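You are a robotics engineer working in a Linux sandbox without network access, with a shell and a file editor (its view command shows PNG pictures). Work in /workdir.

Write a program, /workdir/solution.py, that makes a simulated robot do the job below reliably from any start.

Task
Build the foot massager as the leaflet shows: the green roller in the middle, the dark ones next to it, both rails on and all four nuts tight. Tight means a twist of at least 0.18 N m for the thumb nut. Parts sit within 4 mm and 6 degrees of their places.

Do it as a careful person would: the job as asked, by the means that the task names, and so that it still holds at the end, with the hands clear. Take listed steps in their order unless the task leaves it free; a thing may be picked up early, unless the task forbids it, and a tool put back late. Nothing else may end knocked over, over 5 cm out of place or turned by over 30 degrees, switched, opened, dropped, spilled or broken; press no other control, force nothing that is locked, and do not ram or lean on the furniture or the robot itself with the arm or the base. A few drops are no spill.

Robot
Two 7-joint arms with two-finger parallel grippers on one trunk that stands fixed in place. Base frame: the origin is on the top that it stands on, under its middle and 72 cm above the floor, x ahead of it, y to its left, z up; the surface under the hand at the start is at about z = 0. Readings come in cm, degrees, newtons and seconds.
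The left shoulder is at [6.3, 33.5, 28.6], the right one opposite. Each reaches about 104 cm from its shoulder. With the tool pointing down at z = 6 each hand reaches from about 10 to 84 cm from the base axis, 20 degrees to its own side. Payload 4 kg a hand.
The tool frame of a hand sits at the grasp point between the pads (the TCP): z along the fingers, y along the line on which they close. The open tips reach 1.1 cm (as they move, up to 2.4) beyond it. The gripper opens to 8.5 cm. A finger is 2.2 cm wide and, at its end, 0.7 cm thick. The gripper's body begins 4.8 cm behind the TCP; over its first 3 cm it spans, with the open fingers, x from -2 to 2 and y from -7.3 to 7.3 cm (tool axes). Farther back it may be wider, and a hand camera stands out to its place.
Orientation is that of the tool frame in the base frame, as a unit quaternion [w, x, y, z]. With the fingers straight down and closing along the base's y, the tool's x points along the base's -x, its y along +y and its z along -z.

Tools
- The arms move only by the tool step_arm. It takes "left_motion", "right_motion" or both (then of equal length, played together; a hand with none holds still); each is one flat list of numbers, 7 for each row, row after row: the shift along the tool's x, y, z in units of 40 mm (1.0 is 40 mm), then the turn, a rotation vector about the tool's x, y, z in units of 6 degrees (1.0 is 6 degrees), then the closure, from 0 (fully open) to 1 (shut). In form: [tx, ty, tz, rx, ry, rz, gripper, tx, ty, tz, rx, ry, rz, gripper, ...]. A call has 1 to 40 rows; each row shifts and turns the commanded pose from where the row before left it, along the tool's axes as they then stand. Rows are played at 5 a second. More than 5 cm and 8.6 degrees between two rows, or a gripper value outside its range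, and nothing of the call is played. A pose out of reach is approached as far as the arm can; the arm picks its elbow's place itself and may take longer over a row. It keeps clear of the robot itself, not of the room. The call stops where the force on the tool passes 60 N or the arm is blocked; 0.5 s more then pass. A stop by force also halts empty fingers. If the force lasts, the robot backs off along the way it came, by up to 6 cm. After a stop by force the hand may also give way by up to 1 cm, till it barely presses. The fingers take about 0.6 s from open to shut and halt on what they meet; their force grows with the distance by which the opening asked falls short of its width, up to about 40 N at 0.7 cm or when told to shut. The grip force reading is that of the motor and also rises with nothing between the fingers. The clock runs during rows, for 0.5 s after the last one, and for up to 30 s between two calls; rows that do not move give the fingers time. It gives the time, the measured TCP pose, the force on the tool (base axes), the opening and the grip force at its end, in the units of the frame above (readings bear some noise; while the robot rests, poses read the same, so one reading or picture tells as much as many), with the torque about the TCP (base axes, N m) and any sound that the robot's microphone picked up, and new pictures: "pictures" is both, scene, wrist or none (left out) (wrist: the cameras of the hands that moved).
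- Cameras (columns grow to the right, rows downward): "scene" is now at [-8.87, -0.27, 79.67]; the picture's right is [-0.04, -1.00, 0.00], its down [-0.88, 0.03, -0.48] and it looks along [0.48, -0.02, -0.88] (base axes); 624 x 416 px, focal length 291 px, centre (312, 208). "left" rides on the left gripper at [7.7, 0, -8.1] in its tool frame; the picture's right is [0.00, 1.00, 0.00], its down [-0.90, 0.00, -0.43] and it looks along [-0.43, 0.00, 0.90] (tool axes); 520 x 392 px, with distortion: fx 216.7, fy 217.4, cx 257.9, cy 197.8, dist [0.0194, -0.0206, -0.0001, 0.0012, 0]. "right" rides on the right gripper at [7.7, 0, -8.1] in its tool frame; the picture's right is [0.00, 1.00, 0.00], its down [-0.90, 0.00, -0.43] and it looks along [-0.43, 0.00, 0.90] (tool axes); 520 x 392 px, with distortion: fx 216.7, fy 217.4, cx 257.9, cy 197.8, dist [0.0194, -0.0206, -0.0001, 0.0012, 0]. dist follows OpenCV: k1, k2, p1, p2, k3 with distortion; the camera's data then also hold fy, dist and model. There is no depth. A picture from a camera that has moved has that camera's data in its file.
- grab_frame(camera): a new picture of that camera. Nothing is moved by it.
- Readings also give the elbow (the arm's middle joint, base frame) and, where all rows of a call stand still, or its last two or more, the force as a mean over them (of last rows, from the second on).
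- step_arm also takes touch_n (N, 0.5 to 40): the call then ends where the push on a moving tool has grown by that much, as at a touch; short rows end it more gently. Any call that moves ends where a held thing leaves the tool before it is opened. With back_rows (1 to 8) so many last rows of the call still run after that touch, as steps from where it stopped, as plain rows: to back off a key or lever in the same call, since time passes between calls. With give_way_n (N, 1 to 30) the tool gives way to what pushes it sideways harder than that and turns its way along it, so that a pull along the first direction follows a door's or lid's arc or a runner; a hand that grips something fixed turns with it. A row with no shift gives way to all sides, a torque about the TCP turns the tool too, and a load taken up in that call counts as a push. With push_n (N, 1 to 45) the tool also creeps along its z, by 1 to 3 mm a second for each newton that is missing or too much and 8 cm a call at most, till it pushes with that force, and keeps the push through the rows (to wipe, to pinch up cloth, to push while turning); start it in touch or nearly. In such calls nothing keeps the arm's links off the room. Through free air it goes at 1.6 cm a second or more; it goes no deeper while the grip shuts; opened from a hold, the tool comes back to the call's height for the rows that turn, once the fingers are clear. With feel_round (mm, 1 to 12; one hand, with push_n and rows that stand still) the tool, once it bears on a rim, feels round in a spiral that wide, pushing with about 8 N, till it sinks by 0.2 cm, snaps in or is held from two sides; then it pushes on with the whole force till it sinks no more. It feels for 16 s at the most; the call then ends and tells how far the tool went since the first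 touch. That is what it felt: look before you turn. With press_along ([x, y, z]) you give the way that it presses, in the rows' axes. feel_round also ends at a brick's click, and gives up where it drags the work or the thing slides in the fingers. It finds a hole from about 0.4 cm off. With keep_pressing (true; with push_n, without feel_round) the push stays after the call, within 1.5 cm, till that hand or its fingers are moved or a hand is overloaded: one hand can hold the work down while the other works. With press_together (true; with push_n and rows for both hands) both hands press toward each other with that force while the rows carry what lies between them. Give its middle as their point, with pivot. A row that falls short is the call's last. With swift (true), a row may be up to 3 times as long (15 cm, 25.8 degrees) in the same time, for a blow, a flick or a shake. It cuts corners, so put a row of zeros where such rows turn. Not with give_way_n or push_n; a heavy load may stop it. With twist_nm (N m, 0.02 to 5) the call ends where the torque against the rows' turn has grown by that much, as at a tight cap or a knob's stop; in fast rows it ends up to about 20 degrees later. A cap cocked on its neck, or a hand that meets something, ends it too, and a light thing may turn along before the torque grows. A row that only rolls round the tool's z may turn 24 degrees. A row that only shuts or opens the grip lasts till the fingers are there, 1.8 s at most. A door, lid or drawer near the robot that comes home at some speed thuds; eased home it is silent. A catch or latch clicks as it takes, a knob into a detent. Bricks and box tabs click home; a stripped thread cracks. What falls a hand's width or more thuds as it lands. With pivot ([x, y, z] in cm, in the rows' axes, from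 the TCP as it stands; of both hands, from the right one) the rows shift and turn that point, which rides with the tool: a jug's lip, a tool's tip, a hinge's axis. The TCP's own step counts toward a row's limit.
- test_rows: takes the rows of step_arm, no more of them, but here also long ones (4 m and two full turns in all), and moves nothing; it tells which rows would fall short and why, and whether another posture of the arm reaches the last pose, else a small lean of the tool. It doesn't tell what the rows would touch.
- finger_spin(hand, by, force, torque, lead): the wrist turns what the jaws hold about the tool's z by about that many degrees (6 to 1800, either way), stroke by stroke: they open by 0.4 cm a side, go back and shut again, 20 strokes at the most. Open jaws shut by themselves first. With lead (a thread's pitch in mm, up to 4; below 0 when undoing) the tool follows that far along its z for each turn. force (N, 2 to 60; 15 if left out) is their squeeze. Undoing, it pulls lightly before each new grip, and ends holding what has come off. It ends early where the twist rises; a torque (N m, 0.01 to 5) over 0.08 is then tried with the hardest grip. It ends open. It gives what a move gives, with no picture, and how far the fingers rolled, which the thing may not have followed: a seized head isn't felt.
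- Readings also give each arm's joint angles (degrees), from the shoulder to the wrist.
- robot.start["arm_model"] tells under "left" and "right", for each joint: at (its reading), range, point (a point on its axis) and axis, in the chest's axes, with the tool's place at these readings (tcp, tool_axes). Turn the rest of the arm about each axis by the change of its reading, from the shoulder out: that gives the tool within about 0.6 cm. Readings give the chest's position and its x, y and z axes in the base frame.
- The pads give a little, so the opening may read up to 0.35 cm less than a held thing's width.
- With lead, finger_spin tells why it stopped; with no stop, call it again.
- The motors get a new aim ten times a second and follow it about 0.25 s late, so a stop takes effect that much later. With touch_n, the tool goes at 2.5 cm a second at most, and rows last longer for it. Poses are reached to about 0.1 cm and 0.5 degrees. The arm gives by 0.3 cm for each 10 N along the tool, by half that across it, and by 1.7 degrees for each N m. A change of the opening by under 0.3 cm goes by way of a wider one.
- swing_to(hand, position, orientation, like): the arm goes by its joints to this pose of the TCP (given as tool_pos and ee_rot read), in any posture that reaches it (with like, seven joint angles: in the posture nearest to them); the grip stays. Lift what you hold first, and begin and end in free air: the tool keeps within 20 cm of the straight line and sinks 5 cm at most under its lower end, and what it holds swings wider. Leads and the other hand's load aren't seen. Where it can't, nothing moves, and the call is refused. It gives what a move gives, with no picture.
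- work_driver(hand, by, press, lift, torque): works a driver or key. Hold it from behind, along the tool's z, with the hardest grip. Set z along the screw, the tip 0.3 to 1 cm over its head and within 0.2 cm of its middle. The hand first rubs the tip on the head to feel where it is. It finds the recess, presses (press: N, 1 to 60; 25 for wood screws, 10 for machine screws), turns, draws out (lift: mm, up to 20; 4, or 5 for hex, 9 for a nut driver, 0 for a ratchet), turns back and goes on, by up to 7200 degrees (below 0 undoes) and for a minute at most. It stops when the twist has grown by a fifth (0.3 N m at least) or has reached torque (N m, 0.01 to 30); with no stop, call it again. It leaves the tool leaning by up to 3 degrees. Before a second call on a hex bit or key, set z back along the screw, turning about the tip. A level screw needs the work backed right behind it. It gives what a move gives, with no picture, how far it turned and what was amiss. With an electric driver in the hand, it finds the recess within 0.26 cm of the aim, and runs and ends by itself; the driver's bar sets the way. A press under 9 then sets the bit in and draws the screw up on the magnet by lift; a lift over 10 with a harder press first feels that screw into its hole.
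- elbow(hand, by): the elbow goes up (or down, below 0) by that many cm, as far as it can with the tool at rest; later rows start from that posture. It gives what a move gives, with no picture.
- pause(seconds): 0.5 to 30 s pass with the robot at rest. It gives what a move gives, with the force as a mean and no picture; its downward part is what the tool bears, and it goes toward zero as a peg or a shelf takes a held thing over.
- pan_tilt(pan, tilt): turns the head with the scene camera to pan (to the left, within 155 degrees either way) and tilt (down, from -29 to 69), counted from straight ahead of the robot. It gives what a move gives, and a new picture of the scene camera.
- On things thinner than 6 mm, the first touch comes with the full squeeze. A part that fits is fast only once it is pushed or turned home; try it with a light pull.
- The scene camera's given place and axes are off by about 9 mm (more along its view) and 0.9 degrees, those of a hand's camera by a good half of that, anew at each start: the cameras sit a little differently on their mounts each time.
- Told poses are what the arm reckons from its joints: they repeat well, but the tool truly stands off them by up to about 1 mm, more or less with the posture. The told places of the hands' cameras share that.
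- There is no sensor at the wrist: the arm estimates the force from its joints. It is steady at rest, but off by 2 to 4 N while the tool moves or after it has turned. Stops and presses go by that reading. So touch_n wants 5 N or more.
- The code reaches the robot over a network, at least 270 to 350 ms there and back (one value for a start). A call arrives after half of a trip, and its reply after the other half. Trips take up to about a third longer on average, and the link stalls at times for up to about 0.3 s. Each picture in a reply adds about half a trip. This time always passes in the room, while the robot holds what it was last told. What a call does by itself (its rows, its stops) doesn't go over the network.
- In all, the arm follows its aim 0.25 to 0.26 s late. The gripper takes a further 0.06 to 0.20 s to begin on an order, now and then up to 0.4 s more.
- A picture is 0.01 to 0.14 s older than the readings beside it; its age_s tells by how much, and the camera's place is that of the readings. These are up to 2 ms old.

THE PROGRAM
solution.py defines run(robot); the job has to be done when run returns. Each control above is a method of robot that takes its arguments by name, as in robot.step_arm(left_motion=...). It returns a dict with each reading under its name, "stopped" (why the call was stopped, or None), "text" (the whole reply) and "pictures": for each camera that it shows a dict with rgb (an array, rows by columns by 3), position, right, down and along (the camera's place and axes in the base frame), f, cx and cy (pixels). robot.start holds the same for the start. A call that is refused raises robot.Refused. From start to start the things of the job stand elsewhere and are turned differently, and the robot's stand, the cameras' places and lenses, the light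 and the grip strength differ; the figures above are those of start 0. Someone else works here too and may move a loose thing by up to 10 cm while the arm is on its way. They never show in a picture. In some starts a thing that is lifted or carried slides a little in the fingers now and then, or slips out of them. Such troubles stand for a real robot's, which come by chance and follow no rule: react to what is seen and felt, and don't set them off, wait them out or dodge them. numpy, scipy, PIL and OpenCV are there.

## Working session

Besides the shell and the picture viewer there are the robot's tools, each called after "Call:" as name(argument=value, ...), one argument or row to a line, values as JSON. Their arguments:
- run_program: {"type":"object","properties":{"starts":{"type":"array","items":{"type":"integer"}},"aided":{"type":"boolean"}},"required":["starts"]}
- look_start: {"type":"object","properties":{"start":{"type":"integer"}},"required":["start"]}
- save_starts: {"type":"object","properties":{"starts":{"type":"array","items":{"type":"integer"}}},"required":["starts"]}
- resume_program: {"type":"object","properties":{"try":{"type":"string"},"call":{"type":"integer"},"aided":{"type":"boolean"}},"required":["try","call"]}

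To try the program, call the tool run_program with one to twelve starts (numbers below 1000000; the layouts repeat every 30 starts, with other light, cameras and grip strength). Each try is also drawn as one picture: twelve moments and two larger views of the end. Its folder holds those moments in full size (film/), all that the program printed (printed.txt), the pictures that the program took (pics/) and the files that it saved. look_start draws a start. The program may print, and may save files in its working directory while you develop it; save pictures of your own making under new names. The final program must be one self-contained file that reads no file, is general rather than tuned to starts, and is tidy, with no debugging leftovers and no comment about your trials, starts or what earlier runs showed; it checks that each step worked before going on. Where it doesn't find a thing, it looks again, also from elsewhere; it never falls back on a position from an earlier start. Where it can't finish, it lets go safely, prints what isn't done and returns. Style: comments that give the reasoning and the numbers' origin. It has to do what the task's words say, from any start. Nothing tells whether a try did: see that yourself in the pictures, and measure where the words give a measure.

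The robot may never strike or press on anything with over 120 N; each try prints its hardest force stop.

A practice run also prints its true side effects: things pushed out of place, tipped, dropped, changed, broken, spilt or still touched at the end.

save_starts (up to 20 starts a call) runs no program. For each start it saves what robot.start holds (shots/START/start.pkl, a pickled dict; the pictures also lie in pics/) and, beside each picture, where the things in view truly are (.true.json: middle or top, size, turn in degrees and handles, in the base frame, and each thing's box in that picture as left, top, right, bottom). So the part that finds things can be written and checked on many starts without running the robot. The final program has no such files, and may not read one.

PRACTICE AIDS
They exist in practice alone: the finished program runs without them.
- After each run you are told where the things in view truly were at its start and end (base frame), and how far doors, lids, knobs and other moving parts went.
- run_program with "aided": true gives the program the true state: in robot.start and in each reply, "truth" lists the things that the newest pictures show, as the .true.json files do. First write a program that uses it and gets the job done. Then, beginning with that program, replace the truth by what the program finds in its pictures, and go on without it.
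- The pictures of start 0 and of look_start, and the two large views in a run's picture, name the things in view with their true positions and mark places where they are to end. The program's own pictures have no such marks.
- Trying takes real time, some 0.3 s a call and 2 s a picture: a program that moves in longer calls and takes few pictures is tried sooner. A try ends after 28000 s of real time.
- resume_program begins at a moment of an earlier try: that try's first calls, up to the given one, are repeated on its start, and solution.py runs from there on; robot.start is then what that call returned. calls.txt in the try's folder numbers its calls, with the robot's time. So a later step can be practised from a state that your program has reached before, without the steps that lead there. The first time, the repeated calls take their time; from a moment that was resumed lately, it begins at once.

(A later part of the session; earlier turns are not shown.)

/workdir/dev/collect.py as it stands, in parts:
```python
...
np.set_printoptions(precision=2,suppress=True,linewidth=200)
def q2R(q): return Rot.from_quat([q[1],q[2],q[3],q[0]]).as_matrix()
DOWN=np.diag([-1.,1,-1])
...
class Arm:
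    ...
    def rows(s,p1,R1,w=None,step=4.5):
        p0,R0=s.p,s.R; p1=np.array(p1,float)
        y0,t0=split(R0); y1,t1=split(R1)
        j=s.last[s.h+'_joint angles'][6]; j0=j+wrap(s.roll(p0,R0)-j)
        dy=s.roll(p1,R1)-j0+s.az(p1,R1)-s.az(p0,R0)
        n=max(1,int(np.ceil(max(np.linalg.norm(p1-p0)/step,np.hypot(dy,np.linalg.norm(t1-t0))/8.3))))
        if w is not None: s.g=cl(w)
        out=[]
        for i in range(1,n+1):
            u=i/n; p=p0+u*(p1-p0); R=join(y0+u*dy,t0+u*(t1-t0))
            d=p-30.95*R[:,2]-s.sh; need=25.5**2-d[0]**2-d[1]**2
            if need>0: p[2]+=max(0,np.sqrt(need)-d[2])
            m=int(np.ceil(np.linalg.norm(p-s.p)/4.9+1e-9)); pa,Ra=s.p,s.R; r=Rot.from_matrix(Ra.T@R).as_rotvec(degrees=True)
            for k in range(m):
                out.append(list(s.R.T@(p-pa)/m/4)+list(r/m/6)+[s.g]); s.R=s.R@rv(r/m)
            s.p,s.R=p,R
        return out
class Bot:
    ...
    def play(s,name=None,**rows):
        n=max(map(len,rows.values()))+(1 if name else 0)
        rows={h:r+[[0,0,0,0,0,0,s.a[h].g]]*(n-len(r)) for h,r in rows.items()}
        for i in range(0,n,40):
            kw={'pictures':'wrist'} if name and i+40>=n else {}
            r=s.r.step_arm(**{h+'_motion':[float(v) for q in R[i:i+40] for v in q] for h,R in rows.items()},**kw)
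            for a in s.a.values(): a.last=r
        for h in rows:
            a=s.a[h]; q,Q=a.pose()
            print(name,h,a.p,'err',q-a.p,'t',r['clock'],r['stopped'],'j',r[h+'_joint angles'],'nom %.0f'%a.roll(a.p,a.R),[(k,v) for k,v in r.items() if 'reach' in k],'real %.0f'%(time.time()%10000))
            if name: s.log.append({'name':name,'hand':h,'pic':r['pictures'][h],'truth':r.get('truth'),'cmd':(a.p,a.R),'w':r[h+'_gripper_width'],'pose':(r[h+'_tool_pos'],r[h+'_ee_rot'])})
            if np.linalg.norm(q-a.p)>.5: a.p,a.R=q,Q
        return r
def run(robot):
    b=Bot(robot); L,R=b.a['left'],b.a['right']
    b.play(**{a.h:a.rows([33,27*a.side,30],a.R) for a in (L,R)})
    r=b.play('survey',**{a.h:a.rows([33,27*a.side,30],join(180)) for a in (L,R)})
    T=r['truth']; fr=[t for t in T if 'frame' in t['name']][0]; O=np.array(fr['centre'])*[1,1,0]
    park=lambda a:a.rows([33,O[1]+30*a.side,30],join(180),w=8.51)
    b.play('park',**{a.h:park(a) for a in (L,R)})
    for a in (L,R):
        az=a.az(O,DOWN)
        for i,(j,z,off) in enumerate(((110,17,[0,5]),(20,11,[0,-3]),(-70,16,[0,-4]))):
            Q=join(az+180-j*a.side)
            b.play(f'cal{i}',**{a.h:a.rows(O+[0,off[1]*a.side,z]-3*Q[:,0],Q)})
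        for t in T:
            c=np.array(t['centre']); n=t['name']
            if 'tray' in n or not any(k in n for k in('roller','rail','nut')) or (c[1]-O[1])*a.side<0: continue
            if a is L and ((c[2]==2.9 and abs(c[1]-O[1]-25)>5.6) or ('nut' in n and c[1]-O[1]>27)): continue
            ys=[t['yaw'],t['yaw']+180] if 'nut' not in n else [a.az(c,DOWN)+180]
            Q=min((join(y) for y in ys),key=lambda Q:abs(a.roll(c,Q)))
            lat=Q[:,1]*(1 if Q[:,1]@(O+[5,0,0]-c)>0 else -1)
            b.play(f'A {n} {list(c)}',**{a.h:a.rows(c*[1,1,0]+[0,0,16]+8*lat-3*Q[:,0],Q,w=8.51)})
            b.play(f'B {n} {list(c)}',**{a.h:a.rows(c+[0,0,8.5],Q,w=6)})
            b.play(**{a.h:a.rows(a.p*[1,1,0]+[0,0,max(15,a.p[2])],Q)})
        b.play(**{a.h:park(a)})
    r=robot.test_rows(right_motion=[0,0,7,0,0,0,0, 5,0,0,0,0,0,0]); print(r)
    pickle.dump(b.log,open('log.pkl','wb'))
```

```bash
cd /workdir; python - <<'EOF'
s=open('dev/collect.py').read()
s=s.replace("j=s.last[s.h+'_joint angles'][6]; j0","j=-s.side*s.last[s.h+'_joint angles'][6]; j0")
s=s.replace("    b.play(**{a.h:a.rows([33,27*a.side,30],a.R) for a in (L,R)})\n","")
s=s.replace("    r=robot.test_rows(right_motion=[0,0,7,0,0,0,0, 5,0,0,0,0,0,0]); print(r)\n","    r=robot.test_rows(right_motion=[0,0,6,0,0,0,0, 4,0,0,0,0,0,0]); r.pop('truth',0); print(r)\n")
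s=s.replace("def q2R(q)","import builtins\nLOG=open('log.txt','w')\ndef print(*a): builtins.print(*a,file=LOG,flush=True)\ndef q2R(q)")
s=s.replace("{list(c)}","{c.tolist()}").replace("'nom %.0f'","r[h+'_elbow'],'nom %.0f'")
open('dev/collect.py','w').write(s)
EOF
cp dev/collect.py solution.py; rm -rf runs/013*
```

```text
(no output)
```

Call:
run_program(
  starts=[1,2,3,4,6,11,15,19,23,24,25,28],
  aided=true,
)

```text
start 1: the program ran to its end; ended at 87 s after 38 calls; force stops 0; side effects: none; picture: runs/014_start1/film.png
truly, at the start (base frame, cm): massager frame middle [28.1, -0.1, 3.5], turned -88.0 degrees; ribbed roller middle [35.0, 34.4, 2.9], turned -90.0 degrees; toothed roller middle [35.0, 28.2, 2.9], turned -90.0 degrees; ribbed roller middle [35.0, 22.0, 2.9], turned -90.0 degrees; cover rail middle [31.0, 41.5, 2.2], turned 0.0 degrees; toothed roller middle [35.0, -22.0, 2.9], turned -90.0 degrees; jade roller middle [35.0, -28.2, 2.9], turned -90.0 degrees; cover rail middle [37.6, -44.0, 1.5], turned -113.0 degrees; thumb nut middle [21.0, 23.0, 1.4], turned -90.0 degrees; thumb nut middle [21.0, 31.0, 1.4], turned -90.0 degrees; thumb nut middle [19.6, -16.8, 1.1], turned 124.0 degrees; thumb nut middle [19.9, -36.0, 1.4], turned -16.0 degrees; flat batteries drawer middle [62.7, 13.8, 30.4], slid to 0.0 (shut 0.0, open 9.0); coat buttons drawer middle [62.7, 13.8, 37.0], slid to 0.0 (shut 0.0, open 9.0); hose washers drawer middle [62.7, -4.6, 37.0], slid to 0.0 (shut 0.0, open 9.0); rubber bands drawer middle [62.7, -4.6, 30.4], slid to 0.0 (shut 0.0, open 9.0)
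truly, at the end (base frame, cm): massager frame middle [28.1, -0.1, 3.5], turned -88.0 degrees; ribbed roller middle [35.0, 34.4, 2.9], turned -90.0 degrees; toothed roller middle [35.0, 28.2, 2.9], turned -90.0 degrees; ribbed roller middle [35.0, 22.0, 2.9], turned -90.0 degrees; cover rail middle [31.0, 41.5, 2.2], turned 0.0 degrees; toothed roller middle [35.0, -22.0, 2.9], turned -90.0 degrees; jade roller middle [35.0, -28.2, 2.9], turned -90.0 degrees; cover rail middle [37.6, -44.0, 1.5], turned -113.0 degrees; thumb nut middle [21.0, 23.0, 1.4], turned -90.0 degrees; thumb nut middle [21.0, 31.0, 1.4], turned -90.0 degrees; thumb nut middle [19.6, -16.8, 1.1], turned 124.0 degrees; thumb nut middle [19.9, -36.0, 1.4], turned -16.0 degrees; green roller tray middle [31.0, 31.5, 1.6], turned -90.0 degrees; green spares tray middle [31.0, -31.5, 1.6], turned -90.0 degrees; flat batteries drawer middle [62.7, 13.8, 30.4], slid to 0.0 (shut 0.0, open 9.0); odds and ends drawer middle [62.7, -13.8, 30.4], slid to 0.0 (shut 0.0, open 9.0)
truly, parts that move: flat batteries drawer slides from 0 (shut) to 90 (open) mm: 0 at the start, 0 to 0 on the way, 0 at the end; coat buttons drawer slides from 0 (shut) to 90 (open) mm: 0 at the start, 0 to 0 on the way, 0 at the end; hose washers drawer slides from 0 (shut) to 90 (open) mm: 0 at the start, 0 to 0 on the way, 0 at the end; rubber bands drawer slides from 0 (shut) to 90 (open) mm: 0 at the start, 0 to 0 on the way, 0 at the end; spare pegs drawer slides from 0 (shut) to 90 (open) mm: 0 at the start, 0 to 0 on the way, 0 at the end; odds and ends drawer slides from 0 (shut) to 90 (open) mm: 0 at the start, 0 to 0 on the way, 0 at the end

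start 2: the program ran to its end; ended at 90 s after 38 calls; force stops 0; side effects: none; picture: runs/014_start2/film.png
truly, at the start (base frame, cm): massager frame middle [28.5, -10.0, 3.5], turned -90.0 degrees; ribbed roller middle [35.0, 24.4, 2.9], turned -90.0 degrees; toothed roller middle [35.0, 18.2, 2.9], turned -90.0 degrees; ribbed roller middle [35.0, 12.0, 2.9], turned -90.0 degrees; cover rail middle [31.0, 31.5, 2.2], turned 0.0 degrees; toothed roller middle [35.0, -32.0, 2.9], turned -90.0 degrees; jade roller middle [43.9, -42.4, 2.7], turned -45.0 degrees; cover rail middle [31.0, -51.5, 2.2], turned 0.0 degrees; thumb nut middle [21.0, 13.0, 1.4], turned -90.0 degrees; thumb nut middle [21.0, 21.0, 1.4], turned -90.0 degrees; thumb nut middle [24.8, -26.8, 0.9], turned -72.0 degrees; thumb nut middle [24.3, -44.3, 1.4], turned -176.0 degrees; odds and ends drawer middle [62.7, -23.8, 30.4], slid to 0.0 (shut 0.0, open 9.0); spare batteries drawer middle [62.7, -23.8, 37.0], slid to 0.0 (shut 0.0, open 9.0); flat batteries drawer middle [62.7, 3.8, 30.4], slid to 0.0 (shut 0.0, open 9.0); coat buttons drawer middle [62.7, 3.8, 37.0], slid to 0.0 (shut 0.0, open 9.0)
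truly, at the end (base frame, cm): massager frame middle [28.5, -10.0, 3.5], turned -90.0 degrees; ribbed roller middle [35.0, 24.4, 2.9], turned -90.0 degrees; toothed roller middle [35.0, 18.2, 2.9], turned -90.0 degrees; ribbed roller middle [35.0, 12.0, 2.9], turned -90.0 degrees; cover rail middle [31.0, 31.5, 2.2], turned 0.0 degrees; toothed roller middle [35.0, -32.0, 2.9], turned -90.0 degrees; jade roller middle [43.9, -42.4, 2.7], turned -45.0 degrees; cover rail middle [31.0, -51.5, 2.2], turned 0.0 degrees; thumb nut middle [21.0, 13.0, 1.4], turned -90.0 degrees; thumb nut middle [21.0, 21.0, 1.4], turned -90.0 degrees; thumb nut middle [24.8, -26.8, 0.9], turned -72.0 degrees; thumb nut middle [24.3, -44.3, 1.4], turned -176.0 degrees; green roller tray middle [31.0, 21.5, 1.6], turned -90.0 degrees; green spares tray middle [31.0, -41.5, 1.6], turned -90.0 degrees; flat batteries drawer middle [62.7, 3.8, 30.4], slid to 0.0 (shut 0.0, open 9.0); odds and ends drawer middle [62.7, -23.8, 30.4], slid to 0.0 (shut 0.0, open 9.0)
truly, parts that move: odds and ends drawer slides from 0 (shut) to 90 (open) mm: 0 at the start, 0 to 0 on the way, 0 at the end; spare batteries drawer slides from 0 (shut) to 90 (open) mm: 0 at the start, 0 to 0 on the way, 0 at the end; flat batteries drawer slides from 0 (shut) to 90 (open) mm: 0 at the start, 0 to 0 on the way, 0 at the end; coat buttons drawer slides from 0 (shut) to 90 (open) mm: 0 at the start, 0 to 0 on the way, 0 at the end; rubber bands drawer slides from 0 (shut) to 90 (open) mm: 0 at the start, 0 to 0 on the way, 0 at the end

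start 3: the program ran to its end; ended at 87 s after 38 calls; force stops 0; side effects: none; picture: runs/014_start3/film.png
truly, at the start (base frame, cm): massager frame middle [27.1, -0.6, 3.5], turned -82.0 degrees; ribbed roller middle [35.0, 34.4, 2.9], turned -90.0 degrees; toothed roller middle [35.0, 28.2, 2.9], turned -90.0 degrees; ribbed roller middle [35.0, 22.0, 2.9], turned -90.0 degrees; cover rail middle [24.5, 43.3, 1.8], turned 173.0 degrees; toothed roller middle [35.0, -22.0, 2.9], turned -90.0 degrees; jade roller middle [35.0, -28.2, 2.9], turned -90.0 degrees; cover rail middle [29.4, -48.6, 1.1], turned 161.0 degrees; thumb nut middle [21.0, 23.0, 1.4], turned -90.0 degrees; thumb nut middle [21.0, 31.0, 1.4], turned -90.0 degrees; thumb nut middle [18.7, -22.4, 1.4], turned -11.0 degrees; thumb nut middle [25.2, -34.8, 1.4], turned -11.0 degrees; odds and ends drawer middle [62.7, -13.8, 30.4], slid to 0.0 (shut 0.0, open 9.0); spare batteries drawer middle [62.7, -13.8, 37.0], slid to 0.0 (shut 0.0, open 9.0); rubber bands drawer middle [62.7, -4.6, 30.4], slid to 0.0 (shut 0.0, open 9.0); hose washers drawer middle [62.7, -4.6, 37.0], slid to 0.0 (shut 0.0, open 9.0)
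truly, at the end (base frame, cm): massager frame middle [27.1, -0.6, 3.5], turned -82.0 degrees; ribbed roller middle [35.0, 34.4, 2.9], turned -90.0 degrees; toothed roller middle [35.0, 28.2, 2.9], turned -90.0 degrees; ribbed roller middle [35.0, 22.0, 2.9], turned -90.0 degrees; cover rail middle [24.5, 43.3, 1.8], turned 173.0 degrees; toothed roller middle [35.0, -22.0, 2.9], turned -90.0 degrees; jade roller middle [35.0, -28.2, 2.9], turned -90.0 degrees; cover rail middle [29.4, -48.6, 1.1], turned 161.0 degrees; thumb nut middle [21.0, 23.0, 1.4], turned -90.0 degrees; thumb nut middle [21.0, 31.0, 1.4], turned -90.0 degrees; thumb nut middle [18.7, -22.4, 1.4], turned -11.0 degrees; thumb nut middle [25.2, -34.8, 1.4], turned -11.0 degrees; green spares tray middle [31.0, -31.5, 1.6], turned -90.0 degrees; green roller tray middle [31.0, 31.5, 1.6], turned -90.0 degrees; flat batteries drawer middle [62.7, 13.8, 30.4], slid to 0.0 (shut 0.0, open 9.0); odds and ends drawer middle [62.7, -13.8, 30.4], slid to 0.0 (shut 0.0, open 9.0)
truly, parts that move: odds and ends drawer slides from 0 (shut) to 90 (open) mm: 0 at the start, 0 to 0 on the way, 0 at the end; spare batteries drawer slides from 0 (shut) to 90 (open) mm: 0 at the start, 0 to 0 on the way, 0 at the end; rubber bands drawer slides from 0 (shut) to 90 (open) mm: 0 at the start, 0 to 0 on the way, 0 at the end; hose washers drawer slides from 0 (shut) to 90 (open) mm: 0 at the start, 0 to 0 on the way, 0 at the end; flat batteries drawer slides from 0 (shut) to 90 (open) mm: 0 at the start, 0 to 0 on the way, 0 at the end; coat buttons drawer slides from 0 (shut) to 90 (open) mm: 0 at the start, 0 to 0 on the way, 0 at the end

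start 4: the program ran to its end; ended at 91 s after 38 calls; force stops 0; side effects: none; picture: runs/014_start4/film.png
truly, at the start (base frame, cm): massager frame middle [32.5, -2.3, 3.5], turned -84.0 degrees; ribbed roller middle [35.0, 34.4, 2.9], turned -90.0 degrees; toothed roller middle [35.0, 28.2, 2.9], turned -90.0 degrees; ribbed roller middle [35.0, 22.0, 2.9], turned -90.0 degrees; cover rail middle [31.0, 41.5, 2.2], turned 0.0 degrees; toothed roller middle [35.0, -22.0, 2.9], turned -90.0 degrees; jade roller middle [38.1, -34.2, 2.2], turned -93.0 degrees; cover rail middle [35.8, -42.6, 1.4], turned -26.0 degrees; thumb nut middle [7.2, 8.1, 0.9], turned -147.0 degrees; thumb nut middle [21.0, 31.0, 1.4], turned -90.0 degrees; thumb nut middle [19.4, -25.2, 1.4], turned -137.0 degrees; thumb nut middle [20.0, -33.3, 1.4], turned 27.0 degrees; odds and ends drawer middle [62.7, -13.8, 30.4], slid to 0.0 (shut 0.0, open 9.0); spare batteries drawer middle [62.7, -13.8, 37.0], slid to 0.0 (shut 0.0, open 9.0); rubber bands drawer middle [62.7, -4.6, 30.4], slid to 0.0 (shut 0.0, open 9.0); hose washers drawer middle [62.7, -4.6, 37.0], slid to 0.0 (shut 0.0, open 9.0)
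truly, at the end (base frame, cm): massager frame middle [32.5, -2.3, 3.5], turned -84.0 degrees; ribbed roller middle [35.0, 34.4, 2.9], turned -90.0 degrees; toothed roller middle [35.0, 28.2, 2.9], turned -90.0 degrees; ribbed roller middle [35.0, 22.0, 2.9], turned -90.0 degrees; cover rail middle [31.0, 41.5, 2.2], turned 0.0 degrees; toothed roller middle [35.0, -22.0, 2.9], turned -90.0 degrees; jade roller middle [38.1, -34.2, 2.2], turned -93.0 degrees; cover rail middle [35.8, -42.6, 1.4], turned -26.0 degrees; thumb nut middle [7.2, 8.1, 0.9], turned -147.0 degrees; thumb nut middle [21.0, 31.0, 1.4], turned -90.0 degrees; thumb nut middle [19.4, -25.2, 1.4], turned -137.0 degrees; thumb nut middle [20.0, -33.3, 1.4], turned 27.0 degrees; green roller tray middle [31.0, 31.5, 1.6], turned -90.0 degrees; green spares tray middle [31.0, -31.4, 1.6], turned -90.0 degrees; flat batteries drawer middle [62.7, 13.8, 30.4], slid to 0.0 (shut 0.0, open 9.0); coat buttons drawer middle [62.7, 13.8, 37.0], slid to 0.0 (shut 0.0, open 9.0)
truly, parts that move: odds and ends drawer slides from 0 (shut) to 90 (open) mm: 0 at the start, 0 to 0 on the way, 0 at the end; spare batteries drawer slides from 0 (shut) to 90 (open) mm: 0 at the start, 0 to 0 on the way, 0 at the end; rubber bands drawer slides from 0 (shut) to 90 (open) mm: 0 at the start, 0 to 0 on the way, 0 at the end; hose washers drawer slides from 0 (shut) to 90 (open) mm: 0 at the start, 0 to 0 on the way, 0 at the end; flat batteries drawer slides from 0 (shut) to 90 (open) mm: 0 at the start, 0 to 0 on the way, 0 at the end; coat buttons drawer slides from 0 (shut) to 90 (open) mm: 0 at the start, 0 to 0 on the way, 0 at the end; spare pegs drawer slides from 0 (shut) to 90 (open) mm: 0 at the start,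 0 to 0 on the way, 0 at the end

start 6: the program ran to its end; ended at 96 s after 38 calls; force stops 0; side effects: none; picture: runs/014_start6/film.png
truly, at the start (base frame, cm): massager frame middle [32.5, -12.3, 3.5], turned -85.0 degrees; ribbed roller middle [40.0, 24.4, 2.9], turned -90.0 degrees; toothed roller middle [40.0, 18.2, 2.9], turned -90.0 degrees; ribbed roller middle [40.0, 12.0, 2.9], turned -90.0 degrees; cover rail middle [36.0, 31.5, 2.2], turned 0.0 degrees; toothed roller middle [40.0, -32.0, 2.9], turned -90.0 degrees; jade roller middle [40.0, -38.2, 2.9], turned -90.0 degrees; cover rail middle [37.0, -57.9, 1.0], turned -167.0 degrees; thumb nut middle [23.6, 11.0, 1.4], turned 49.0 degrees; thumb nut middle [26.0, 21.0, 1.4], turned -90.0 degrees; thumb nut middle [24.2, -36.0, 1.4], turned 163.0 degrees; thumb nut middle [34.1, -43.5, 1.4], turned -164.0 degrees; flat batteries drawer middle [67.7, 3.8, 30.4], slid to 0.0 (shut 0.0, open 9.0); coat buttons drawer middle [67.7, 3.8, 37.0], slid to 0.0 (shut 0.0, open 9.0); spare pegs drawer middle [67.7, -5.4, 30.4], slid to 0.0 (shut 0.0, open 9.0); tap washers drawer middle [67.7, -5.4, 37.0], slid to 0.0 (shut 0.0, open 9.0)
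truly, at the end (base frame, cm): massager frame middle [32.5, -12.3, 3.5], turned -85.0 degrees; ribbed roller middle [40.0, 24.4, 2.9], turned -90.0 degrees; toothed roller middle [40.0, 18.2, 2.9], turned -90.0 degrees; ribbed roller middle [40.0, 12.0, 2.9], turned -90.0 degrees; cover rail middle [36.0, 31.5, 2.2], turned 0.0 degrees; toothed roller middle [40.0, -32.0, 2.9], turned -90.0 degrees; jade roller middle [40.0, -38.2, 2.9], turned -90.0 degrees; cover rail middle [37.0, -57.9, 1.0], turned -167.0 degrees; thumb nut middle [23.6, 11.0, 1.4], turned 49.0 degrees; thumb nut middle [26.0, 21.0, 1.4], turned -90.0 degrees; thumb nut middle [24.2, -36.0, 1.4], turned 163.0 degrees; thumb nut middle [34.1, -43.5, 1.4], turned -164.0 degrees; green roller tray middle [36.0, 21.5, 1.6], turned -90.0 degrees; green spares tray middle [36.0, -41.5, 1.6], turned -90.0 degrees; flat batteries drawer middle [67.7, 3.8, 30.4], slid to 0.0 (shut 0.0, open 9.0); coat buttons drawer middle [67.7, 3.8, 37.0], slid to 0.0 (shut 0.0, open 9.0)
truly, parts that move: flat batteries drawer slides from 0 (shut) to 90 (open) mm: 0 at the start, 0 to 0 on the way, 0 at the end; coat buttons drawer slides from 0 (shut) to 90 (open) mm: 0 at the start, 0 to 0 on the way, 0 at the end; spare pegs drawer slides from 0 (shut) to 90 (open) mm: 0 at the start, 0 to 0 on the way, 0 at the end; tap washers drawer slides from 0 (shut) to 90 (open) mm: 0 at the start, 0 to 0 on the way, 0 at the end; odds and ends drawer slides from 0 (shut) to 90 (open) mm: 0 at the start, 0 to 0 on the way, 0 at the end; spare batteries drawer slides from 0 (shut) to 90 (open) mm: 0 at the start, 0 to 0 on the way, 0 at the end; rubber bands drawer slides from 0 (shut) to 90 (open) mm: 0 at the start,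 0 to 0 on the way, 0 at the end

start 11: the program ran to its end; ended at 86 s after 38 calls; force stops 0; side effects: none; picture: runs/014_start11/film.png
truly, at the start (base frame, cm): massager frame middle [28.4, -0.1, 3.5], turned -64.0 degrees; ribbed roller middle [35.0, 34.4, 2.9], turned -90.0 degrees; toothed roller middle [35.0, 28.2, 2.9], turned -90.0 degrees; ribbed roller middle [35.0, 22.0, 2.9], turned -90.0 degrees; cover rail middle [31.0, 41.5, 2.2], turned 0.0 degrees; toothed roller middle [35.0, -22.0, 2.9], turned -90.0 degrees; jade roller middle [35.0, -28.2, 2.9], turned -90.0 degrees; cover rail middle [27.9, -49.3, 1.1], turned -25.0 degrees; thumb nut middle [21.0, 23.0, 1.4], turned -90.0 degrees; thumb nut middle [21.0, 31.0, 1.4], turned -90.0 degrees; thumb nut middle [18.6, -25.0, 1.4], turned -54.0 degrees; thumb nut middle [25.7, -34.6, 1.4], turned 81.0 degrees; rubber bands drawer middle [62.7, -4.6, 30.4], slid to 0.0 (shut 0.0, open 9.0); odds and ends drawer middle [62.7, -13.8, 30.4], slid to 0.0 (shut 0.0, open 9.0); hose washers drawer middle [62.7, -4.6, 37.0], slid to 0.0 (shut 0.0, open 9.0); spare batteries drawer middle [62.7, -13.8, 37.0], slid to 0.0 (shut 0.0, open 9.0)
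truly, at the end (base frame, cm): massager frame middle [28.4, -0.1, 3.5], turned -64.0 degrees; ribbed roller middle [35.0, 34.4, 2.9], turned -90.0 degrees; toothed roller middle [35.0, 28.2, 2.9], turned -90.0 degrees; ribbed roller middle [35.0, 22.0, 2.9], turned -90.0 degrees; cover rail middle [31.0, 41.5, 2.2], turned 0.0 degrees; toothed roller middle [35.0, -22.0, 2.9], turned -90.0 degrees; jade roller middle [35.0, -28.2, 2.9], turned -90.0 degrees; cover rail middle [27.9, -49.3, 1.1], turned -25.0 degrees; thumb nut middle [21.0, 23.0, 1.4], turned -90.0 degrees; thumb nut middle [21.0, 31.0, 1.4], turned -90.0 degrees; thumb nut middle [18.6, -25.0, 1.4], turned -54.0 degrees; thumb nut middle [25.7, -34.6, 1.4], turned 81.0 degrees; green roller tray middle [31.0, 31.5, 1.6], turned -90.0 degrees; green spares tray middle [31.0, -31.5, 1.6], turned -90.0 degrees; flat batteries drawer middle [62.7, 13.8, 30.4], slid to 0.0 (shut 0.0, open 9.0); odds and ends drawer middle [62.7, -13.8, 30.4], slid to 0.0 (shut 0.0, open 9.0)
truly, parts that move: rubber bands drawer slides from 0 (shut) to 90 (open) mm: 0 at the start, 0 to 0 on the way, 0 at the end; odds and ends drawer slides from 0 (shut) to 90 (open) mm: 0 at the start, 0 to 0 on the way, 0 at the end; hose washers drawer slides from 0 (shut) to 90 (open) mm: 0 at the start, 0 to 0 on the way, 0 at the end; spare batteries drawer slides from 0 (shut) to 90 (open) mm: 0 at the start, 0 to 0 on the way, 0 at the end; flat batteries drawer slides from 0 (shut) to 90 (open) mm: 0 at the start, 0 to 0 on the way, 0 at the end; coat buttons drawer slides from 0 (shut) to 90 (open) mm: 0 at the start, 0 to 0 on the way, 0 at the end

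start 15: the program ran to its end; ended at 88 s after 38 calls; force stops 0; side effects: none; picture: runs/014_start15/film.png
truly, at the start (base frame, cm): massager frame middle [33.3, 4.9, 3.5], turned -86.0 degrees; ribbed roller middle [35.0, 39.4, 2.9], turned -90.0 degrees; toothed roller middle [35.0, 33.2, 2.9], turned -90.0 degrees; ribbed roller middle [35.0, 27.0, 2.9], turned -90.0 degrees; cover rail middle [31.0, 46.5, 2.2], turned 0.0 degrees; toothed roller middle [35.0, -17.0, 2.9], turned -90.0 degrees; jade roller middle [32.3, -27.6, 2.2], turned -87.0 degrees; cover rail middle [42.0, -34.3, 2.0], turned -179.0 degrees; thumb nut middle [21.0, 28.0, 1.4], turned -90.0 degrees; thumb nut middle [21.0, 36.0, 1.4], turned -90.0 degrees; thumb nut middle [21.6, -21.6, 1.4], turned -48.0 degrees; thumb nut middle [19.5, -31.7, 1.4], turned -163.0 degrees; odds and ends drawer middle [62.7, -8.8, 30.4], slid to 0.0 (shut 0.0, open 9.0); flat batteries drawer middle [62.7, 18.8, 30.4], slid to 0.0 (shut 0.0, open 9.0); rubber bands drawer middle [62.7, 0.4, 30.4], slid to 0.0 (shut 0.0, open 9.0); coat buttons drawer middle [62.7, 18.8, 37.0], slid to 0.0 (shut 0.0, open 9.0)
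truly, at the end (base frame, cm): massager frame middle [33.3, 4.9, 3.5], turned -86.0 degrees; ribbed roller middle [35.0, 39.4, 2.9], turned -90.0 degrees; toothed roller middle [35.0, 33.2, 2.9], turned -90.0 degrees; ribbed roller middle [35.0, 27.0, 2.9], turned -90.0 degrees; cover rail middle [31.0, 46.5, 2.2], turned 0.0 degrees; toothed roller middle [35.0, -17.0, 2.9], turned -90.0 degrees; jade roller middle [32.3, -27.6, 2.2], turned -87.0 degrees; cover rail middle [42.0, -34.3, 2.0], turned -179.0 degrees; thumb nut middle [21.0, 28.0, 1.4], turned -90.0 degrees; thumb nut middle [21.0, 36.0, 1.4], turned -90.0 degrees; thumb nut middle [21.6, -21.6, 1.4], turned -48.0 degrees; thumb nut middle [19.5, -31.7, 1.4], turned -163.0 degrees; green spares tray middle [31.0, -26.5, 1.6], turned -90.0 degrees; green roller tray middle [31.0, 36.5, 1.6], turned -90.0 degrees; odds and ends drawer middle [62.7, -8.8, 30.4], slid to 0.0 (shut 0.0, open 9.0); flat batteries drawer middle [62.7, 18.8, 30.4], slid to 0.0 (shut 0.0, open 9.0)
truly, parts that move: odds and ends drawer slides from 0 (shut) to 90 (open) mm: 0 at the start, 0 to 0 on the way, 0 at the end; flat batteries drawer slides from 0 (shut) to 90 (open) mm: 0 at the start, 0 to 0 on the way, 0 at the end; rubber bands drawer slides from 0 (shut) to 90 (open) mm: 0 at the start, 0 to 0 on the way, 0 at the end; coat buttons drawer slides from 0 (shut) to 90 (open) mm: 0 at the start, 0 to 0 on the way, 0 at the end; spare pegs drawer slides from 0 (shut) to 90 (open) mm: 0 at the start, 0 to 0 on the way, 0 at the end; spare batteries drawer slides from 0 (shut) to 90 (open) mm: 0 at the start, 0 to 0 on the way, 0 at the end

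start 19: the program ran to its end; ended at 89 s after 38 calls; force stops 0; side effects: none; picture: runs/014_start19/film.png
truly, at the start (base frame, cm): massager frame middle [31.8, -0.9, 3.5], turned -111.0 degrees; ribbed roller middle [40.0, 34.4, 2.9], turned -90.0 degrees; toothed roller middle [40.0, 28.2, 2.9], turned -90.0 degrees; ribbed roller middle [40.0, 22.0, 2.9], turned -90.0 degrees; cover rail middle [36.0, 41.5, 2.2], turned 0.0 degrees; toothed roller middle [40.0, -22.0, 2.9], turned -90.0 degrees; jade roller middle [46.2, -34.7, 2.6], turned -53.0 degrees; cover rail middle [41.2, -46.8, 0.5], turned 178.0 degrees; thumb nut middle [23.2, 20.7, 1.4], turned 135.0 degrees; thumb nut middle [26.0, 31.0, 1.4], turned -90.0 degrees; thumb nut middle [25.4, -25.0, 1.4], turned 75.0 degrees; thumb nut middle [31.3, -40.4, 1.4], turned 72.0 degrees; odds and ends drawer middle [67.7, -13.8, 30.4], slid to 0.0 (shut 0.0, open 9.0); rubber bands drawer middle [67.7, -4.6, 30.4], slid to 0.0 (shut 0.0, open 9.0); coat buttons drawer middle [67.7, 13.8, 37.0], slid to 0.0 (shut 0.0, open 9.0); flat batteries drawer middle [67.7, 13.8, 30.4], slid to 0.0 (shut 0.0, open 9.0)
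truly, at the end (base frame, cm): massager frame middle [31.8, -0.9, 3.5], turned -111.0 degrees; ribbed roller middle [40.0, 34.4, 2.9], turned -90.0 degrees; toothed roller middle [40.0, 28.2, 2.9], turned -90.0 degrees; ribbed roller middle [40.0, 22.0, 2.9], turned -90.0 degrees; cover rail middle [36.0, 41.5, 2.2], turned 0.0 degrees; toothed roller middle [40.0, -22.0, 2.9], turned -90.0 degrees; jade roller middle [46.2, -34.7, 2.6], turned -53.0 degrees; cover rail middle [41.2, -46.8, 0.5], turned 178.0 degrees; thumb nut middle [23.2, 20.7, 1.4], turned 135.0 degrees; thumb nut middle [26.0, 31.0, 1.4], turned -90.0 degrees; thumb nut middle [25.4, -25.0, 1.4], turned 75.0 degrees; thumb nut middle [31.3, -40.4, 1.4], turned 72.0 degrees; green roller tray middle [36.0, 31.5, 1.6], turned -90.0 degrees; green spares tray middle [36.0, -31.5, 1.6], turned -90.0 degrees; flat batteries drawer middle [67.7, 13.8, 30.4], slid to 0.0 (shut 0.0, open 9.0); coat buttons drawer middle [67.7, 13.8, 37.0], slid to 0.0 (shut 0.0, open 9.0)
truly, parts that move: odds and ends drawer slides from 0 (shut) to 90 (open) mm: 0 at the start, 0 to 0 on the way, 0 at the end; rubber bands drawer slides from 0 (shut) to 90 (open) mm: 0 at the start, 0 to 0 on the way, 0 at the end; coat buttons drawer slides from 0 (shut) to 90 (open) mm: 0 at the start, 0 to 0 on the way, 0 at the end; flat batteries drawer slides from 0 (shut) to 90 (open) mm: 0 at the start, 0 to 0 on the way, 0 at the end; spare pegs drawer slides from 0 (shut) to 90 (open) mm: 0 at the start, 0 to 0 on the way, 0 at the end; spare batteries drawer slides from 0 (shut) to 90 (open) mm: 0 at the start, 0 to 0 on the way, 0 at the end

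start 23: the program ran to its end; ended at 86 s after 38 calls; force stops 0; side effects: none; picture: runs/014_start23/film.png
truly, at the start (base frame, cm): massager frame middle [35.4, -6.4, 3.5], turned -82.0 degrees; ribbed roller middle [40.0, 29.4, 2.9], turned -90.0 degrees; toothed roller middle [40.0, 23.2, 2.9], turned -90.0 degrees; ribbed roller middle [40.0, 17.0, 2.9], turned -90.0 degrees; cover rail middle [36.0, 36.5, 2.2], turned 0.0 degrees; toothed roller middle [40.0, -27.0, 2.9], turned -90.0 degrees; jade roller middle [40.0, -33.2, 2.9], turned -90.0 degrees; cover rail middle [37.5, -47.6, 1.4], turned -153.0 degrees; thumb nut middle [24.8, 12.5, 1.1], turned 62.0 degrees; thumb nut middle [26.0, 26.0, 1.4], turned -90.0 degrees; thumb nut middle [19.0, -21.7, 0.9], turned 151.0 degrees; thumb nut middle [27.6, -29.1, 1.4], turned 151.0 degrees; flat batteries drawer middle [67.7, 8.8, 30.4], slid to 0.0 (shut 0.0, open 9.0); odds and ends drawer middle [67.7, -18.8, 30.4], slid to 0.0 (shut 0.0, open 9.0); spare batteries drawer middle [67.7, -18.8, 37.0], slid to 0.0 (shut 0.0, open 9.0); coat buttons drawer middle [67.7, 8.8, 37.0], slid to 0.0 (shut 0.0, open 9.0)
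truly, at the end (base frame, cm): massager frame middle [35.4, -6.4, 3.5], turned -82.0 degrees; ribbed roller middle [40.0, 29.4, 2.9], turned -90.0 degrees; toothed roller middle [40.0, 23.2, 2.9], turned -90.0 degrees; ribbed roller middle [40.0, 17.0, 2.9], turned -90.0 degrees; cover rail middle [36.0, 36.5, 2.2], turned 0.0 degrees; toothed roller middle [40.0, -27.0, 2.9], turned -90.0 degrees; jade roller middle [40.0, -33.2, 2.9], turned -90.0 degrees; cover rail middle [37.5, -47.6, 1.4], turned -153.0 degrees; thumb nut middle [24.8, 12.5, 1.1], turned 62.0 degrees; thumb nut middle [26.0, 26.0, 1.4], turned -90.0 degrees; thumb nut middle [19.0, -21.7, 0.9], turned 151.0 degrees; thumb nut middle [27.6, -29.1, 1.4], turned 151.0 degrees; green roller tray middle [36.0, 26.5, 1.6], turned -90.0 degrees; green spares tray middle [36.0, -36.5, 1.6], turned -90.0 degrees; flat batteries drawer middle [67.7, 8.8, 30.4], slid to 0.0 (shut 0.0, open 9.0); coat buttons drawer middle [67.7, 8.8, 37.0], slid to 0.0 (shut 0.0, open 9.0)
truly, parts that move: flat batteries drawer slides from 0 (shut) to 90 (open) mm: 0 at the start, 0 to 0 on the way, 0 at the end; odds and ends drawer slides from 0 (shut) to 90 (open) mm: 0 at the start, 0 to 0 on the way, 0 at the end; spare batteries drawer slides from 0 (shut) to 90 (open) mm: 0 at the start, 0 to 0 on the way, 0 at the end; coat buttons drawer slides from 0 (shut) to 90 (open) mm: 0 at the start, 0 to 0 on the way, 0 at the end; spare pegs drawer slides from 0 (shut) to 90 (open) mm: 0 at the start, 0 to 0 on the way, 0 at the end; rubber bands drawer slides from 0 (shut) to 90 (open) mm: 0 at the start, 0 to 0 on the way, 0 at the end

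start 24: the program ran to its end; ended at 86 s after 38 calls; force stops 0; side effects: none; picture: runs/014_start24/film.png
truly, at the start (base frame, cm): massager frame middle [29.3, -1.6, 3.5], turned -85.0 degrees; ribbed roller middle [35.0, 34.4, 2.9], turned -90.0 degrees; toothed roller middle [35.0, 28.2, 2.9], turned -90.0 degrees; ribbed roller middle [35.0, 22.0, 2.9], turned -90.0 degrees; cover rail middle [31.0, 41.5, 2.2], turned 0.0 degrees; toothed roller middle [35.0, -22.0, 2.9], turned -90.0 degrees; jade roller middle [35.0, -28.2, 2.9], turned -90.0 degrees; cover rail middle [40.4, -39.3, 1.8], turned 20.0 degrees; thumb nut middle [21.0, 23.0, 1.4], turned -90.0 degrees; thumb nut middle [21.0, 31.0, 1.4], turned -90.0 degrees; thumb nut middle [21.0, -23.0, 1.4], turned -90.0 degrees; thumb nut middle [23.4, -28.1, 1.4], turned -138.0 degrees; rubber bands drawer middle [62.7, -4.6, 30.4], slid to 0.0 (shut 0.0, open 9.0); odds and ends drawer middle [62.7, -13.8, 30.4], slid to 0.0 (shut 0.0, open 9.0); flat batteries drawer middle [62.7, 13.8, 30.4], slid to 0.0 (shut 0.0, open 9.0); hose washers drawer middle [62.7, -4.6, 37.0], slid to 0.0 (shut 0.0, open 9.0)
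truly, at the end (base frame, cm): massager frame middle [29.3, -1.6, 3.5], turned -85.0 degrees; ribbed roller middle [35.0, 34.4, 2.9], turned -90.0 degrees; toothed roller middle [35.0, 28.2, 2.9], turned -90.0 degrees; ribbed roller middle [35.0, 22.0, 2.9], turned -90.0 degrees; cover rail middle [31.0, 41.5, 2.2], turned 0.0 degrees; toothed roller middle [35.0, -22.0, 2.9], turned -90.0 degrees; jade roller middle [35.0, -28.2, 2.9], turned -90.0 degrees; cover rail middle [40.4, -39.3, 1.8], turned 20.0 degrees; thumb nut middle [21.0, 23.0, 1.4], turned -90.0 degrees; thumb nut middle [21.0, 31.0, 1.4], turned -90.0 degrees; thumb nut middle [21.0, -23.0, 1.4], turned -90.0 degrees; thumb nut middle [23.4, -28.1, 1.4], turned -138.0 degrees; green roller tray middle [31.0, 31.5, 1.6], turned -90.0 degrees; green spares tray middle [31.0, -31.5, 1.6], turned -90.0 degrees; flat batteries drawer middle [62.7, 13.8, 30.4], slid to 0.0 (shut 0.0, open 9.0); coat buttons drawer middle [62.7, 13.8, 37.0], slid to 0.0 (shut 0.0, open 9.0)
truly, parts that move: rubber bands drawer slides from 0 (shut) to 90 (open) mm: 0 at the start, 0 to 0 on the way, 0 at the end; odds and ends drawer slides from 0 (shut) to 90 (open) mm: 0 at the start, 0 to 0 on the way, 0 at the end; flat batteries drawer slides from 0 (shut) to 90 (open) mm: 0 at the start, 0 to 0 on the way, 0 at the end; hose washers drawer slides from 0 (shut) to 90 (open) mm: 0 at the start, 0 to 0 on the way, 0 at the end; coat buttons drawer slides from 0 (shut) to 90 (open) mm: 0 at the start, 0 to 0 on the way, 0 at the end; spare pegs drawer slides from 0 (shut) to 90 (open) mm: 0 at the start, 0 to 0 on the way, 0 at the end; spare batteries drawer slides from 0 (shut) to 90 (open) mm: 0 at the start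, 0 to 0 on the way, 0 at the end

start 25: the program ran to its end; ended at 84 s after 38 calls; force stops 0; side effects: none; picture: runs/014_start25/film.png
truly, at the start (base frame, cm): massager frame middle [27.1, -1.2, 3.5], turned -90.0 degrees; ribbed roller middle [35.0, 34.4, 2.9], turned -90.0 degrees; toothed roller middle [35.0, 28.2, 2.9], turned -90.0 degrees; ribbed roller middle [35.0, 22.0, 2.9], turned -90.0 degrees; cover rail middle [31.0, 41.5, 2.2], turned 0.0 degrees; toothed roller middle [39.7, -13.4, 2.3], turned 2.0 degrees; jade roller middle [38.8, -31.0, 2.2], turned 39.0 degrees; cover rail middle [31.0, -41.5, 2.2], turned 0.0 degrees; thumb nut middle [19.0, 20.0, 1.4], turned -136.0 degrees; thumb nut middle [21.0, 31.0, 1.4], turned -90.0 degrees; thumb nut middle [25.2, -23.4, 1.4], turned -17.0 degrees; thumb nut middle [25.3, -36.0, 1.4], turned 159.0 degrees; odds and ends drawer middle [62.7, -13.8, 30.4], slid to 0.0 (shut 0.0, open 9.0); spare batteries drawer middle [62.7, -13.8, 37.0], slid to 0.0 (shut 0.0, open 9.0); flat batteries drawer middle [62.7, 13.8, 30.4], slid to 0.0 (shut 0.0, open 9.0); rubber bands drawer middle [62.7, -4.6, 30.4], slid to 0.0 (shut 0.0, open 9.0)
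truly, at the end (base frame, cm): massager frame middle [27.1, -1.2, 3.5], turned -90.0 degrees; ribbed roller middle [35.0, 34.4, 2.9], turned -90.0 degrees; toothed roller middle [35.0, 28.2, 2.9], turned -90.0 degrees; ribbed roller middle [35.0, 22.0, 2.9], turned -90.0 degrees; cover rail middle [31.0, 41.5, 2.2], turned 0.0 degrees; toothed roller middle [39.7, -13.4, 2.3], turned 2.0 degrees; jade roller middle [38.8, -31.0, 2.2], turned 39.0 degrees; cover rail middle [31.0, -41.5, 2.2], turned 0.0 degrees; thumb nut middle [19.0, 20.0, 1.4], turned -136.0 degrees; thumb nut middle [21.0, 31.0, 1.4], turned -90.0 degrees; thumb nut middle [25.2, -23.4, 1.4], turned -17.0 degrees; thumb nut middle [25.3, -36.0, 1.4], turned 159.0 degrees; green roller tray middle [31.0, 31.5, 1.6], turned -90.0 degrees; green spares tray middle [31.0, -31.5, 1.6], turned -90.0 degrees; flat batteries drawer middle [62.7, 13.8, 30.4], slid to 0.0 (shut 0.0, open 9.0); coat buttons drawer middle [62.7, 13.8, 37.0], slid to 0.0 (shut 0.0, open 9.0)
truly, parts that move: odds and ends drawer slides from 0 (shut) to 90 (open) mm: 0 at the start, 0 to 0 on the way, 0 at the end; spare batteries drawer slides from 0 (shut) to 90 (open) mm: 0 at the start, 0 to 0 on the way, 0 at the end; flat batteries drawer slides from 0 (shut) to 90 (open) mm: 0 at the start, 0 to 0 on the way, 0 at the end; rubber bands drawer slides from 0 (shut) to 90 (open) mm: 0 at the start, 0 to 0 on the way, 0 at the end; coat buttons drawer slides from 0 (shut) to 90 (open) mm: 0 at the start, 0 to 0 on the way, 0 at the end

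start 28: the program ran to its end; ended at 89 s after 38 calls; force stops 0; side effects: none; picture: runs/014_start28/film.png
truly, at the start (base frame, cm): massager frame middle [28.5, 0.0, 3.5], turned -90.0 degrees; ribbed roller middle [35.0, 34.4, 2.9], turned -90.0 degrees; toothed roller middle [35.0, 28.2, 2.9], turned -90.0 degrees; ribbed roller middle [35.0, 22.0, 2.9], turned -90.0 degrees; cover rail middle [31.0, 41.5, 2.2], turned 0.0 degrees; toothed roller middle [26.2, -15.4, 1.7], turned -91.0 degrees; jade roller middle [35.0, -28.2, 2.9], turned -90.0 degrees; cover rail middle [38.8, -38.0, 1.7], turned -14.0 degrees; thumb nut middle [16.9, 10.6, 0.9], turned 52.0 degrees; thumb nut middle [21.0, 31.0, 1.4], turned -90.0 degrees; thumb nut middle [21.0, -23.0, 1.4], turned -90.0 degrees; thumb nut middle [23.2, -28.1, 1.4], turned -64.0 degrees; odds and ends drawer middle [62.7, -13.8, 30.4], slid to 0.0 (shut 0.0, open 9.0); spare batteries drawer middle [62.7, -13.8, 37.0], slid to 0.0 (shut 0.0, open 9.0); rubber bands drawer middle [62.7, -4.6, 30.4], slid to 0.0 (shut 0.0, open 9.0); hose washers drawer middle [62.7, -4.6, 37.0], slid to 0.0 (shut 0.0, open 9.0)
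truly, at the end (base frame, cm): massager frame middle [28.5, 0.0, 3.5], turned -90.0 degrees; ribbed roller middle [35.0, 34.4, 2.9], turned -90.0 degrees; toothed roller middle [35.0, 28.2, 2.9], turned -90.0 degrees; ribbed roller middle [35.0, 22.0, 2.9], turned -90.0 degrees; cover rail middle [31.0, 41.5, 2.2], turned 0.0 degrees; toothed roller middle [26.2, -15.4, 1.7], turned -91.0 degrees; jade roller middle [35.0, -28.2, 2.9], turned -90.0 degrees; cover rail middle [38.8, -38.0, 1.7], turned -14.0 degrees; thumb nut middle [16.9, 10.6, 0.9], turned 52.0 degrees; thumb nut middle [21.0, 31.0, 1.4], turned -90.0 degrees; thumb nut middle [21.0, -23.0, 1.4], turned -90.0 degrees; thumb nut middle [23.2, -28.1, 1.4], turned -64.0 degrees; green roller tray middle [31.0, 31.5, 1.6], turned -90.0 degrees; green spares tray middle [31.0, -31.5, 1.6], turned -90.0 degrees; flat batteries drawer middle [62.7, 13.8, 30.4], slid to 0.0 (shut 0.0, open 9.0); odds and ends drawer middle [62.7, -13.8, 30.4], slid to 0.0 (shut 0.0, open 9.0)
truly, parts that move: odds and ends drawer slides from 0 (shut) to 90 (open) mm: 0 at the start, 0 to 0 on the way, 0 at the end; spare batteries drawer slides from 0 (shut) to 90 (open) mm: 0 at the start, 0 to 0 on the way, 0 at the end; rubber bands drawer slides from 0 (shut) to 90 (open) mm: 0 at the start, 0 to 0 on the way, 0 at the end; hose washers drawer slides from 0 (shut) to 90 (open) mm: 0 at the start, 0 to 0 on the way, 0 at the end; flat batteries drawer slides from 0 (shut) to 90 (open) mm: 0 at the start, 0 to 0 on the way, 0 at the end; coat buttons drawer slides from 0 (shut) to 90 (open) mm: 0 at the start, 0 to 0 on the way, 0 at the end
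```

```bash
cd /workdir; ls runs | tail -12 | tr '\n' ' '; grep -c "out of reach" runs/014*/log.txt; cut -c1-200 runs/014_start28/log.txt | head -24; tail -1 runs/014_start28/log.txt
```

```text
014_start1 014_start11 014_start15 014_start19 014_start2 014_start23 014_start24 014_start25 014_start28 014_start3 014_start4 014_start6 runs/014_start1/log.txt:0
runs/014_start11/log.txt:0
runs/014_start15/log.txt:0
runs/014_start19/log.txt:0
runs/014_start2/log.txt:0
runs/014_start23/log.txt:0
runs/014_start24/log.txt:0
runs/014_start25/log.txt:0
runs/014_start28/log.txt:1
runs/014_start3/log.txt:0
runs/014_start4/log.txt:0
runs/014_start6/log.txt:0
survey left [33. 27. 30.] err [ 0.07 -0.02 -0.06] t 5.3 None j [73.1, -7.7, 54.8, 112.2, 6.5, 72.5, -20.5] [5.32, 38.09, 70.3] nom 14 [] real 310
survey right [ 33. -27.  30.] err [-0.02 -0.02 -0.07] t 5.3 None j [-1.1, -2.8, -12.6, 110.7, -0.7, 72.0, -11.6] [3.81, -33.5, 70.6] nom -14 [] real 310
park left [33. 30. 30.] err [ 0.03 -0.02 -0.09] t 6.8 None j [73.1, -10.4, 58.2, 112.9, 9.2, 73.0, -18.1] [4.69, 39.98, 70.09] nom 7 [] real 312
park right [ 33. -30.  30.] err [-0.09 -0.04 -0.09] t 6.8 None j [-3.9, -3.7, -9.1, 111.6, -0.7, 72.1, -5.2] [3.2, -33.39, 70.59] nom -7 [] real 312
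cal0 left [31.42  5.7  17.  ] err [ 0.08 -0.03 -0.12] t 12.4 None j [74.2, 20.9, 36.1, 113.0, -16.0, 51.0, 136.9] [10.81, 18.41, 67.81] nom -119 [] real 315
cal1 left [27.8  -0.08 11.  ] err [ 0.07 -0.01 -0.1 ] t 15.7 None j [93.9, 36.6, 55.3, 113.6, -39.2, 50.9, 59.3] [5.08, 7.51, 62.01] nom -19 [] real 318
cal2 left [25.58 -4.7  16.  ] err [-0.    0.04 -0.14] t 19.1 None j [108.7, 45.8, 78.4, 105.4, -48.0, 71.0, -29.1] [-2.8, 3.71, 57.51] nom 77 [] real 320
A toothed roller [35.0, 28.2, 2.9] left [27.  31.2 16. ] err [ 0.04  0.04 -0.2 ] t 22.9 None j [90.8, -5.6, 84.9, 140.1, 8.1, 40.8, 78.1] [7.21, 36.5, 70.5] nom -84 [] real 323
B toothed roller [35.0, 28.2, 2.9] left [35.  28.2 11.4] err [ 0.04  0.   -0.21] t 25.3 None j [143.3, -26.2, 124.7, 131.6, 35.9, 38.5, 44.7] [21.4, 42.62, 66.59] nom -80 [] real 324
None left [35.  28.2 15. ] err [ 0.    0.04 -0.17] t 26.4 None j [135.4, -21.8, 115.9, 128.9, 28.7, 44.7, 51.0] [17.67, 42.58, 67.89] nom -80 [] real 325
A ribbed roller [35.0, 22.0, 2.9] left [27. 25. 16.] err [ 0.02 -0.03 -0.12] t 27.9 None j [121.8, -7.7, 98.0, 138.3, 12.0, 41.1, 57.1] [9.7, 36.59, 70.39] nom -68 [] real 327
B ribbed roller [35.0, 22.0, 2.9] left [35.  22.  11.4] err [ 0.07  0.01 -0.24] t 29.9 None j [156.5, -27.8, 126.1, 128.9, 36.3, 39.8, 33.4] [24.2, 39.18, 66.1] nom -68 [] real 328
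None left [35. 22. 15.] err [ 0.05  0.04 -0.06] t 31.1 None j [149.5, -23.5, 118.1, 126.1, 29.6, 46.1, 39.2] [20.71, 40.01, 67.4] nom -68 [] real 329
A cover rail [31.0, 41.5, 2.2] left [28.  33.5 16. ] err [ 0.02 -0.01 -0.15] t 34.3 None j [126.2, -1.2, 132.5, 138.5, 1.1, 40.6, 5.5] [7.49, 32.4, 70.7] nom 0 [] real 332
B cover rail [31.0, 41.5, 2.2] left [31.  41.5 10.7] err [ 0.02  0.02 -0.2 ] t 36.1 None j [127.0, -18.5, 144.3, 136.7, 21.3, 29.9, 0.3] [15.17, 42.4, 68.59] nom -18 [] real 333
None left [31.  41.5 15. ] err [ 0.04 -0.02 -0.22] t 37.3 None j [120.7, -10.7, 139.2, 133.1, 11.0, 39.1, 10.7] [11.22, 38.48, 70.01] nom -18 [] real 334
A thumb nut [16.9, 10.6, 0.9] left [22.9  16.68 16.  ] err [ 0.    0.02 -0.21] t 39.9 None j [155.8, -7.8, 110.3, 136.8, 11.0, 41.1, 11.5] [11.21, 33.8, 70.4] nom -20 [] real 337
B thumb nut [16.9, 10.6, 0.9] left [16.9 10.6  9.4] err [2.14 1.96 2.03] t 42.7 None j [175.6, -37.3, 95.6, 140.3, 52.7, 49.4, -53.9] [31.0, 33.69, 62.4] nom 0 [('left hand out of reach, approached as
None left [19.04 12.56 15.  ] err [ 0.05 -0.02  0.03] t 43.8 None j [168.2, -35.1, 85.4, 136.8, 44.4, 55.4, -47.6] [29.39, 36.69, 63.4] nom -6 [] real 339
None left [33. 30. 30.] err [-0.01  0.08  0.03] t 46.4 None j [109.9, -37.0, 62.8, 113.1, 32.5, 86.4, -54.6] [15.28, 56.11, 62.51] nom 7 [] real 341
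cal0 right [31.42 -5.7  17.  ] err [-0.03  0.02 -0.12] t 51.6 None j [18.1, 23.7, -38.2, 111.0, 18.2, 51.6, 100.8] [22.0, -28.5, 67.31] nom 119 [] real 344
cal1 right [27.8   0.08 11.  ] err [-0.03 -0.05 -0.08] t 54.9 None j [47.9, 28.2, -11.7, 112.2, 8.6, 40.5, 11.4] [19.72, -18.71, 65.69] nom 19 [] real 346
cal2 right [25.58  4.7  16.  ] err [-0.02 -0.07 -0.11] t 58.3 None j [70.0, 25.2, 10.8, 104.1, -6.1, 51.1, -70.0] [12.7, -16.2, 66.59] nom -77 [] real 348
A toothed roller [26.2, -15.4, 1.7] right [ 34.15 -18.54  16.  ] err [-0.01 -0.06 -0.13] t 62.1 None j [22.4, 13.8, -5.2, 122.4, 1.6, 44.0, 60.4] [15.39, -29.68, 69.52] nom 61 [] real 351
{'stopped': None, 'text': 'every row is in reach', 'every row is in reach': '', 'pictures': {}}
```

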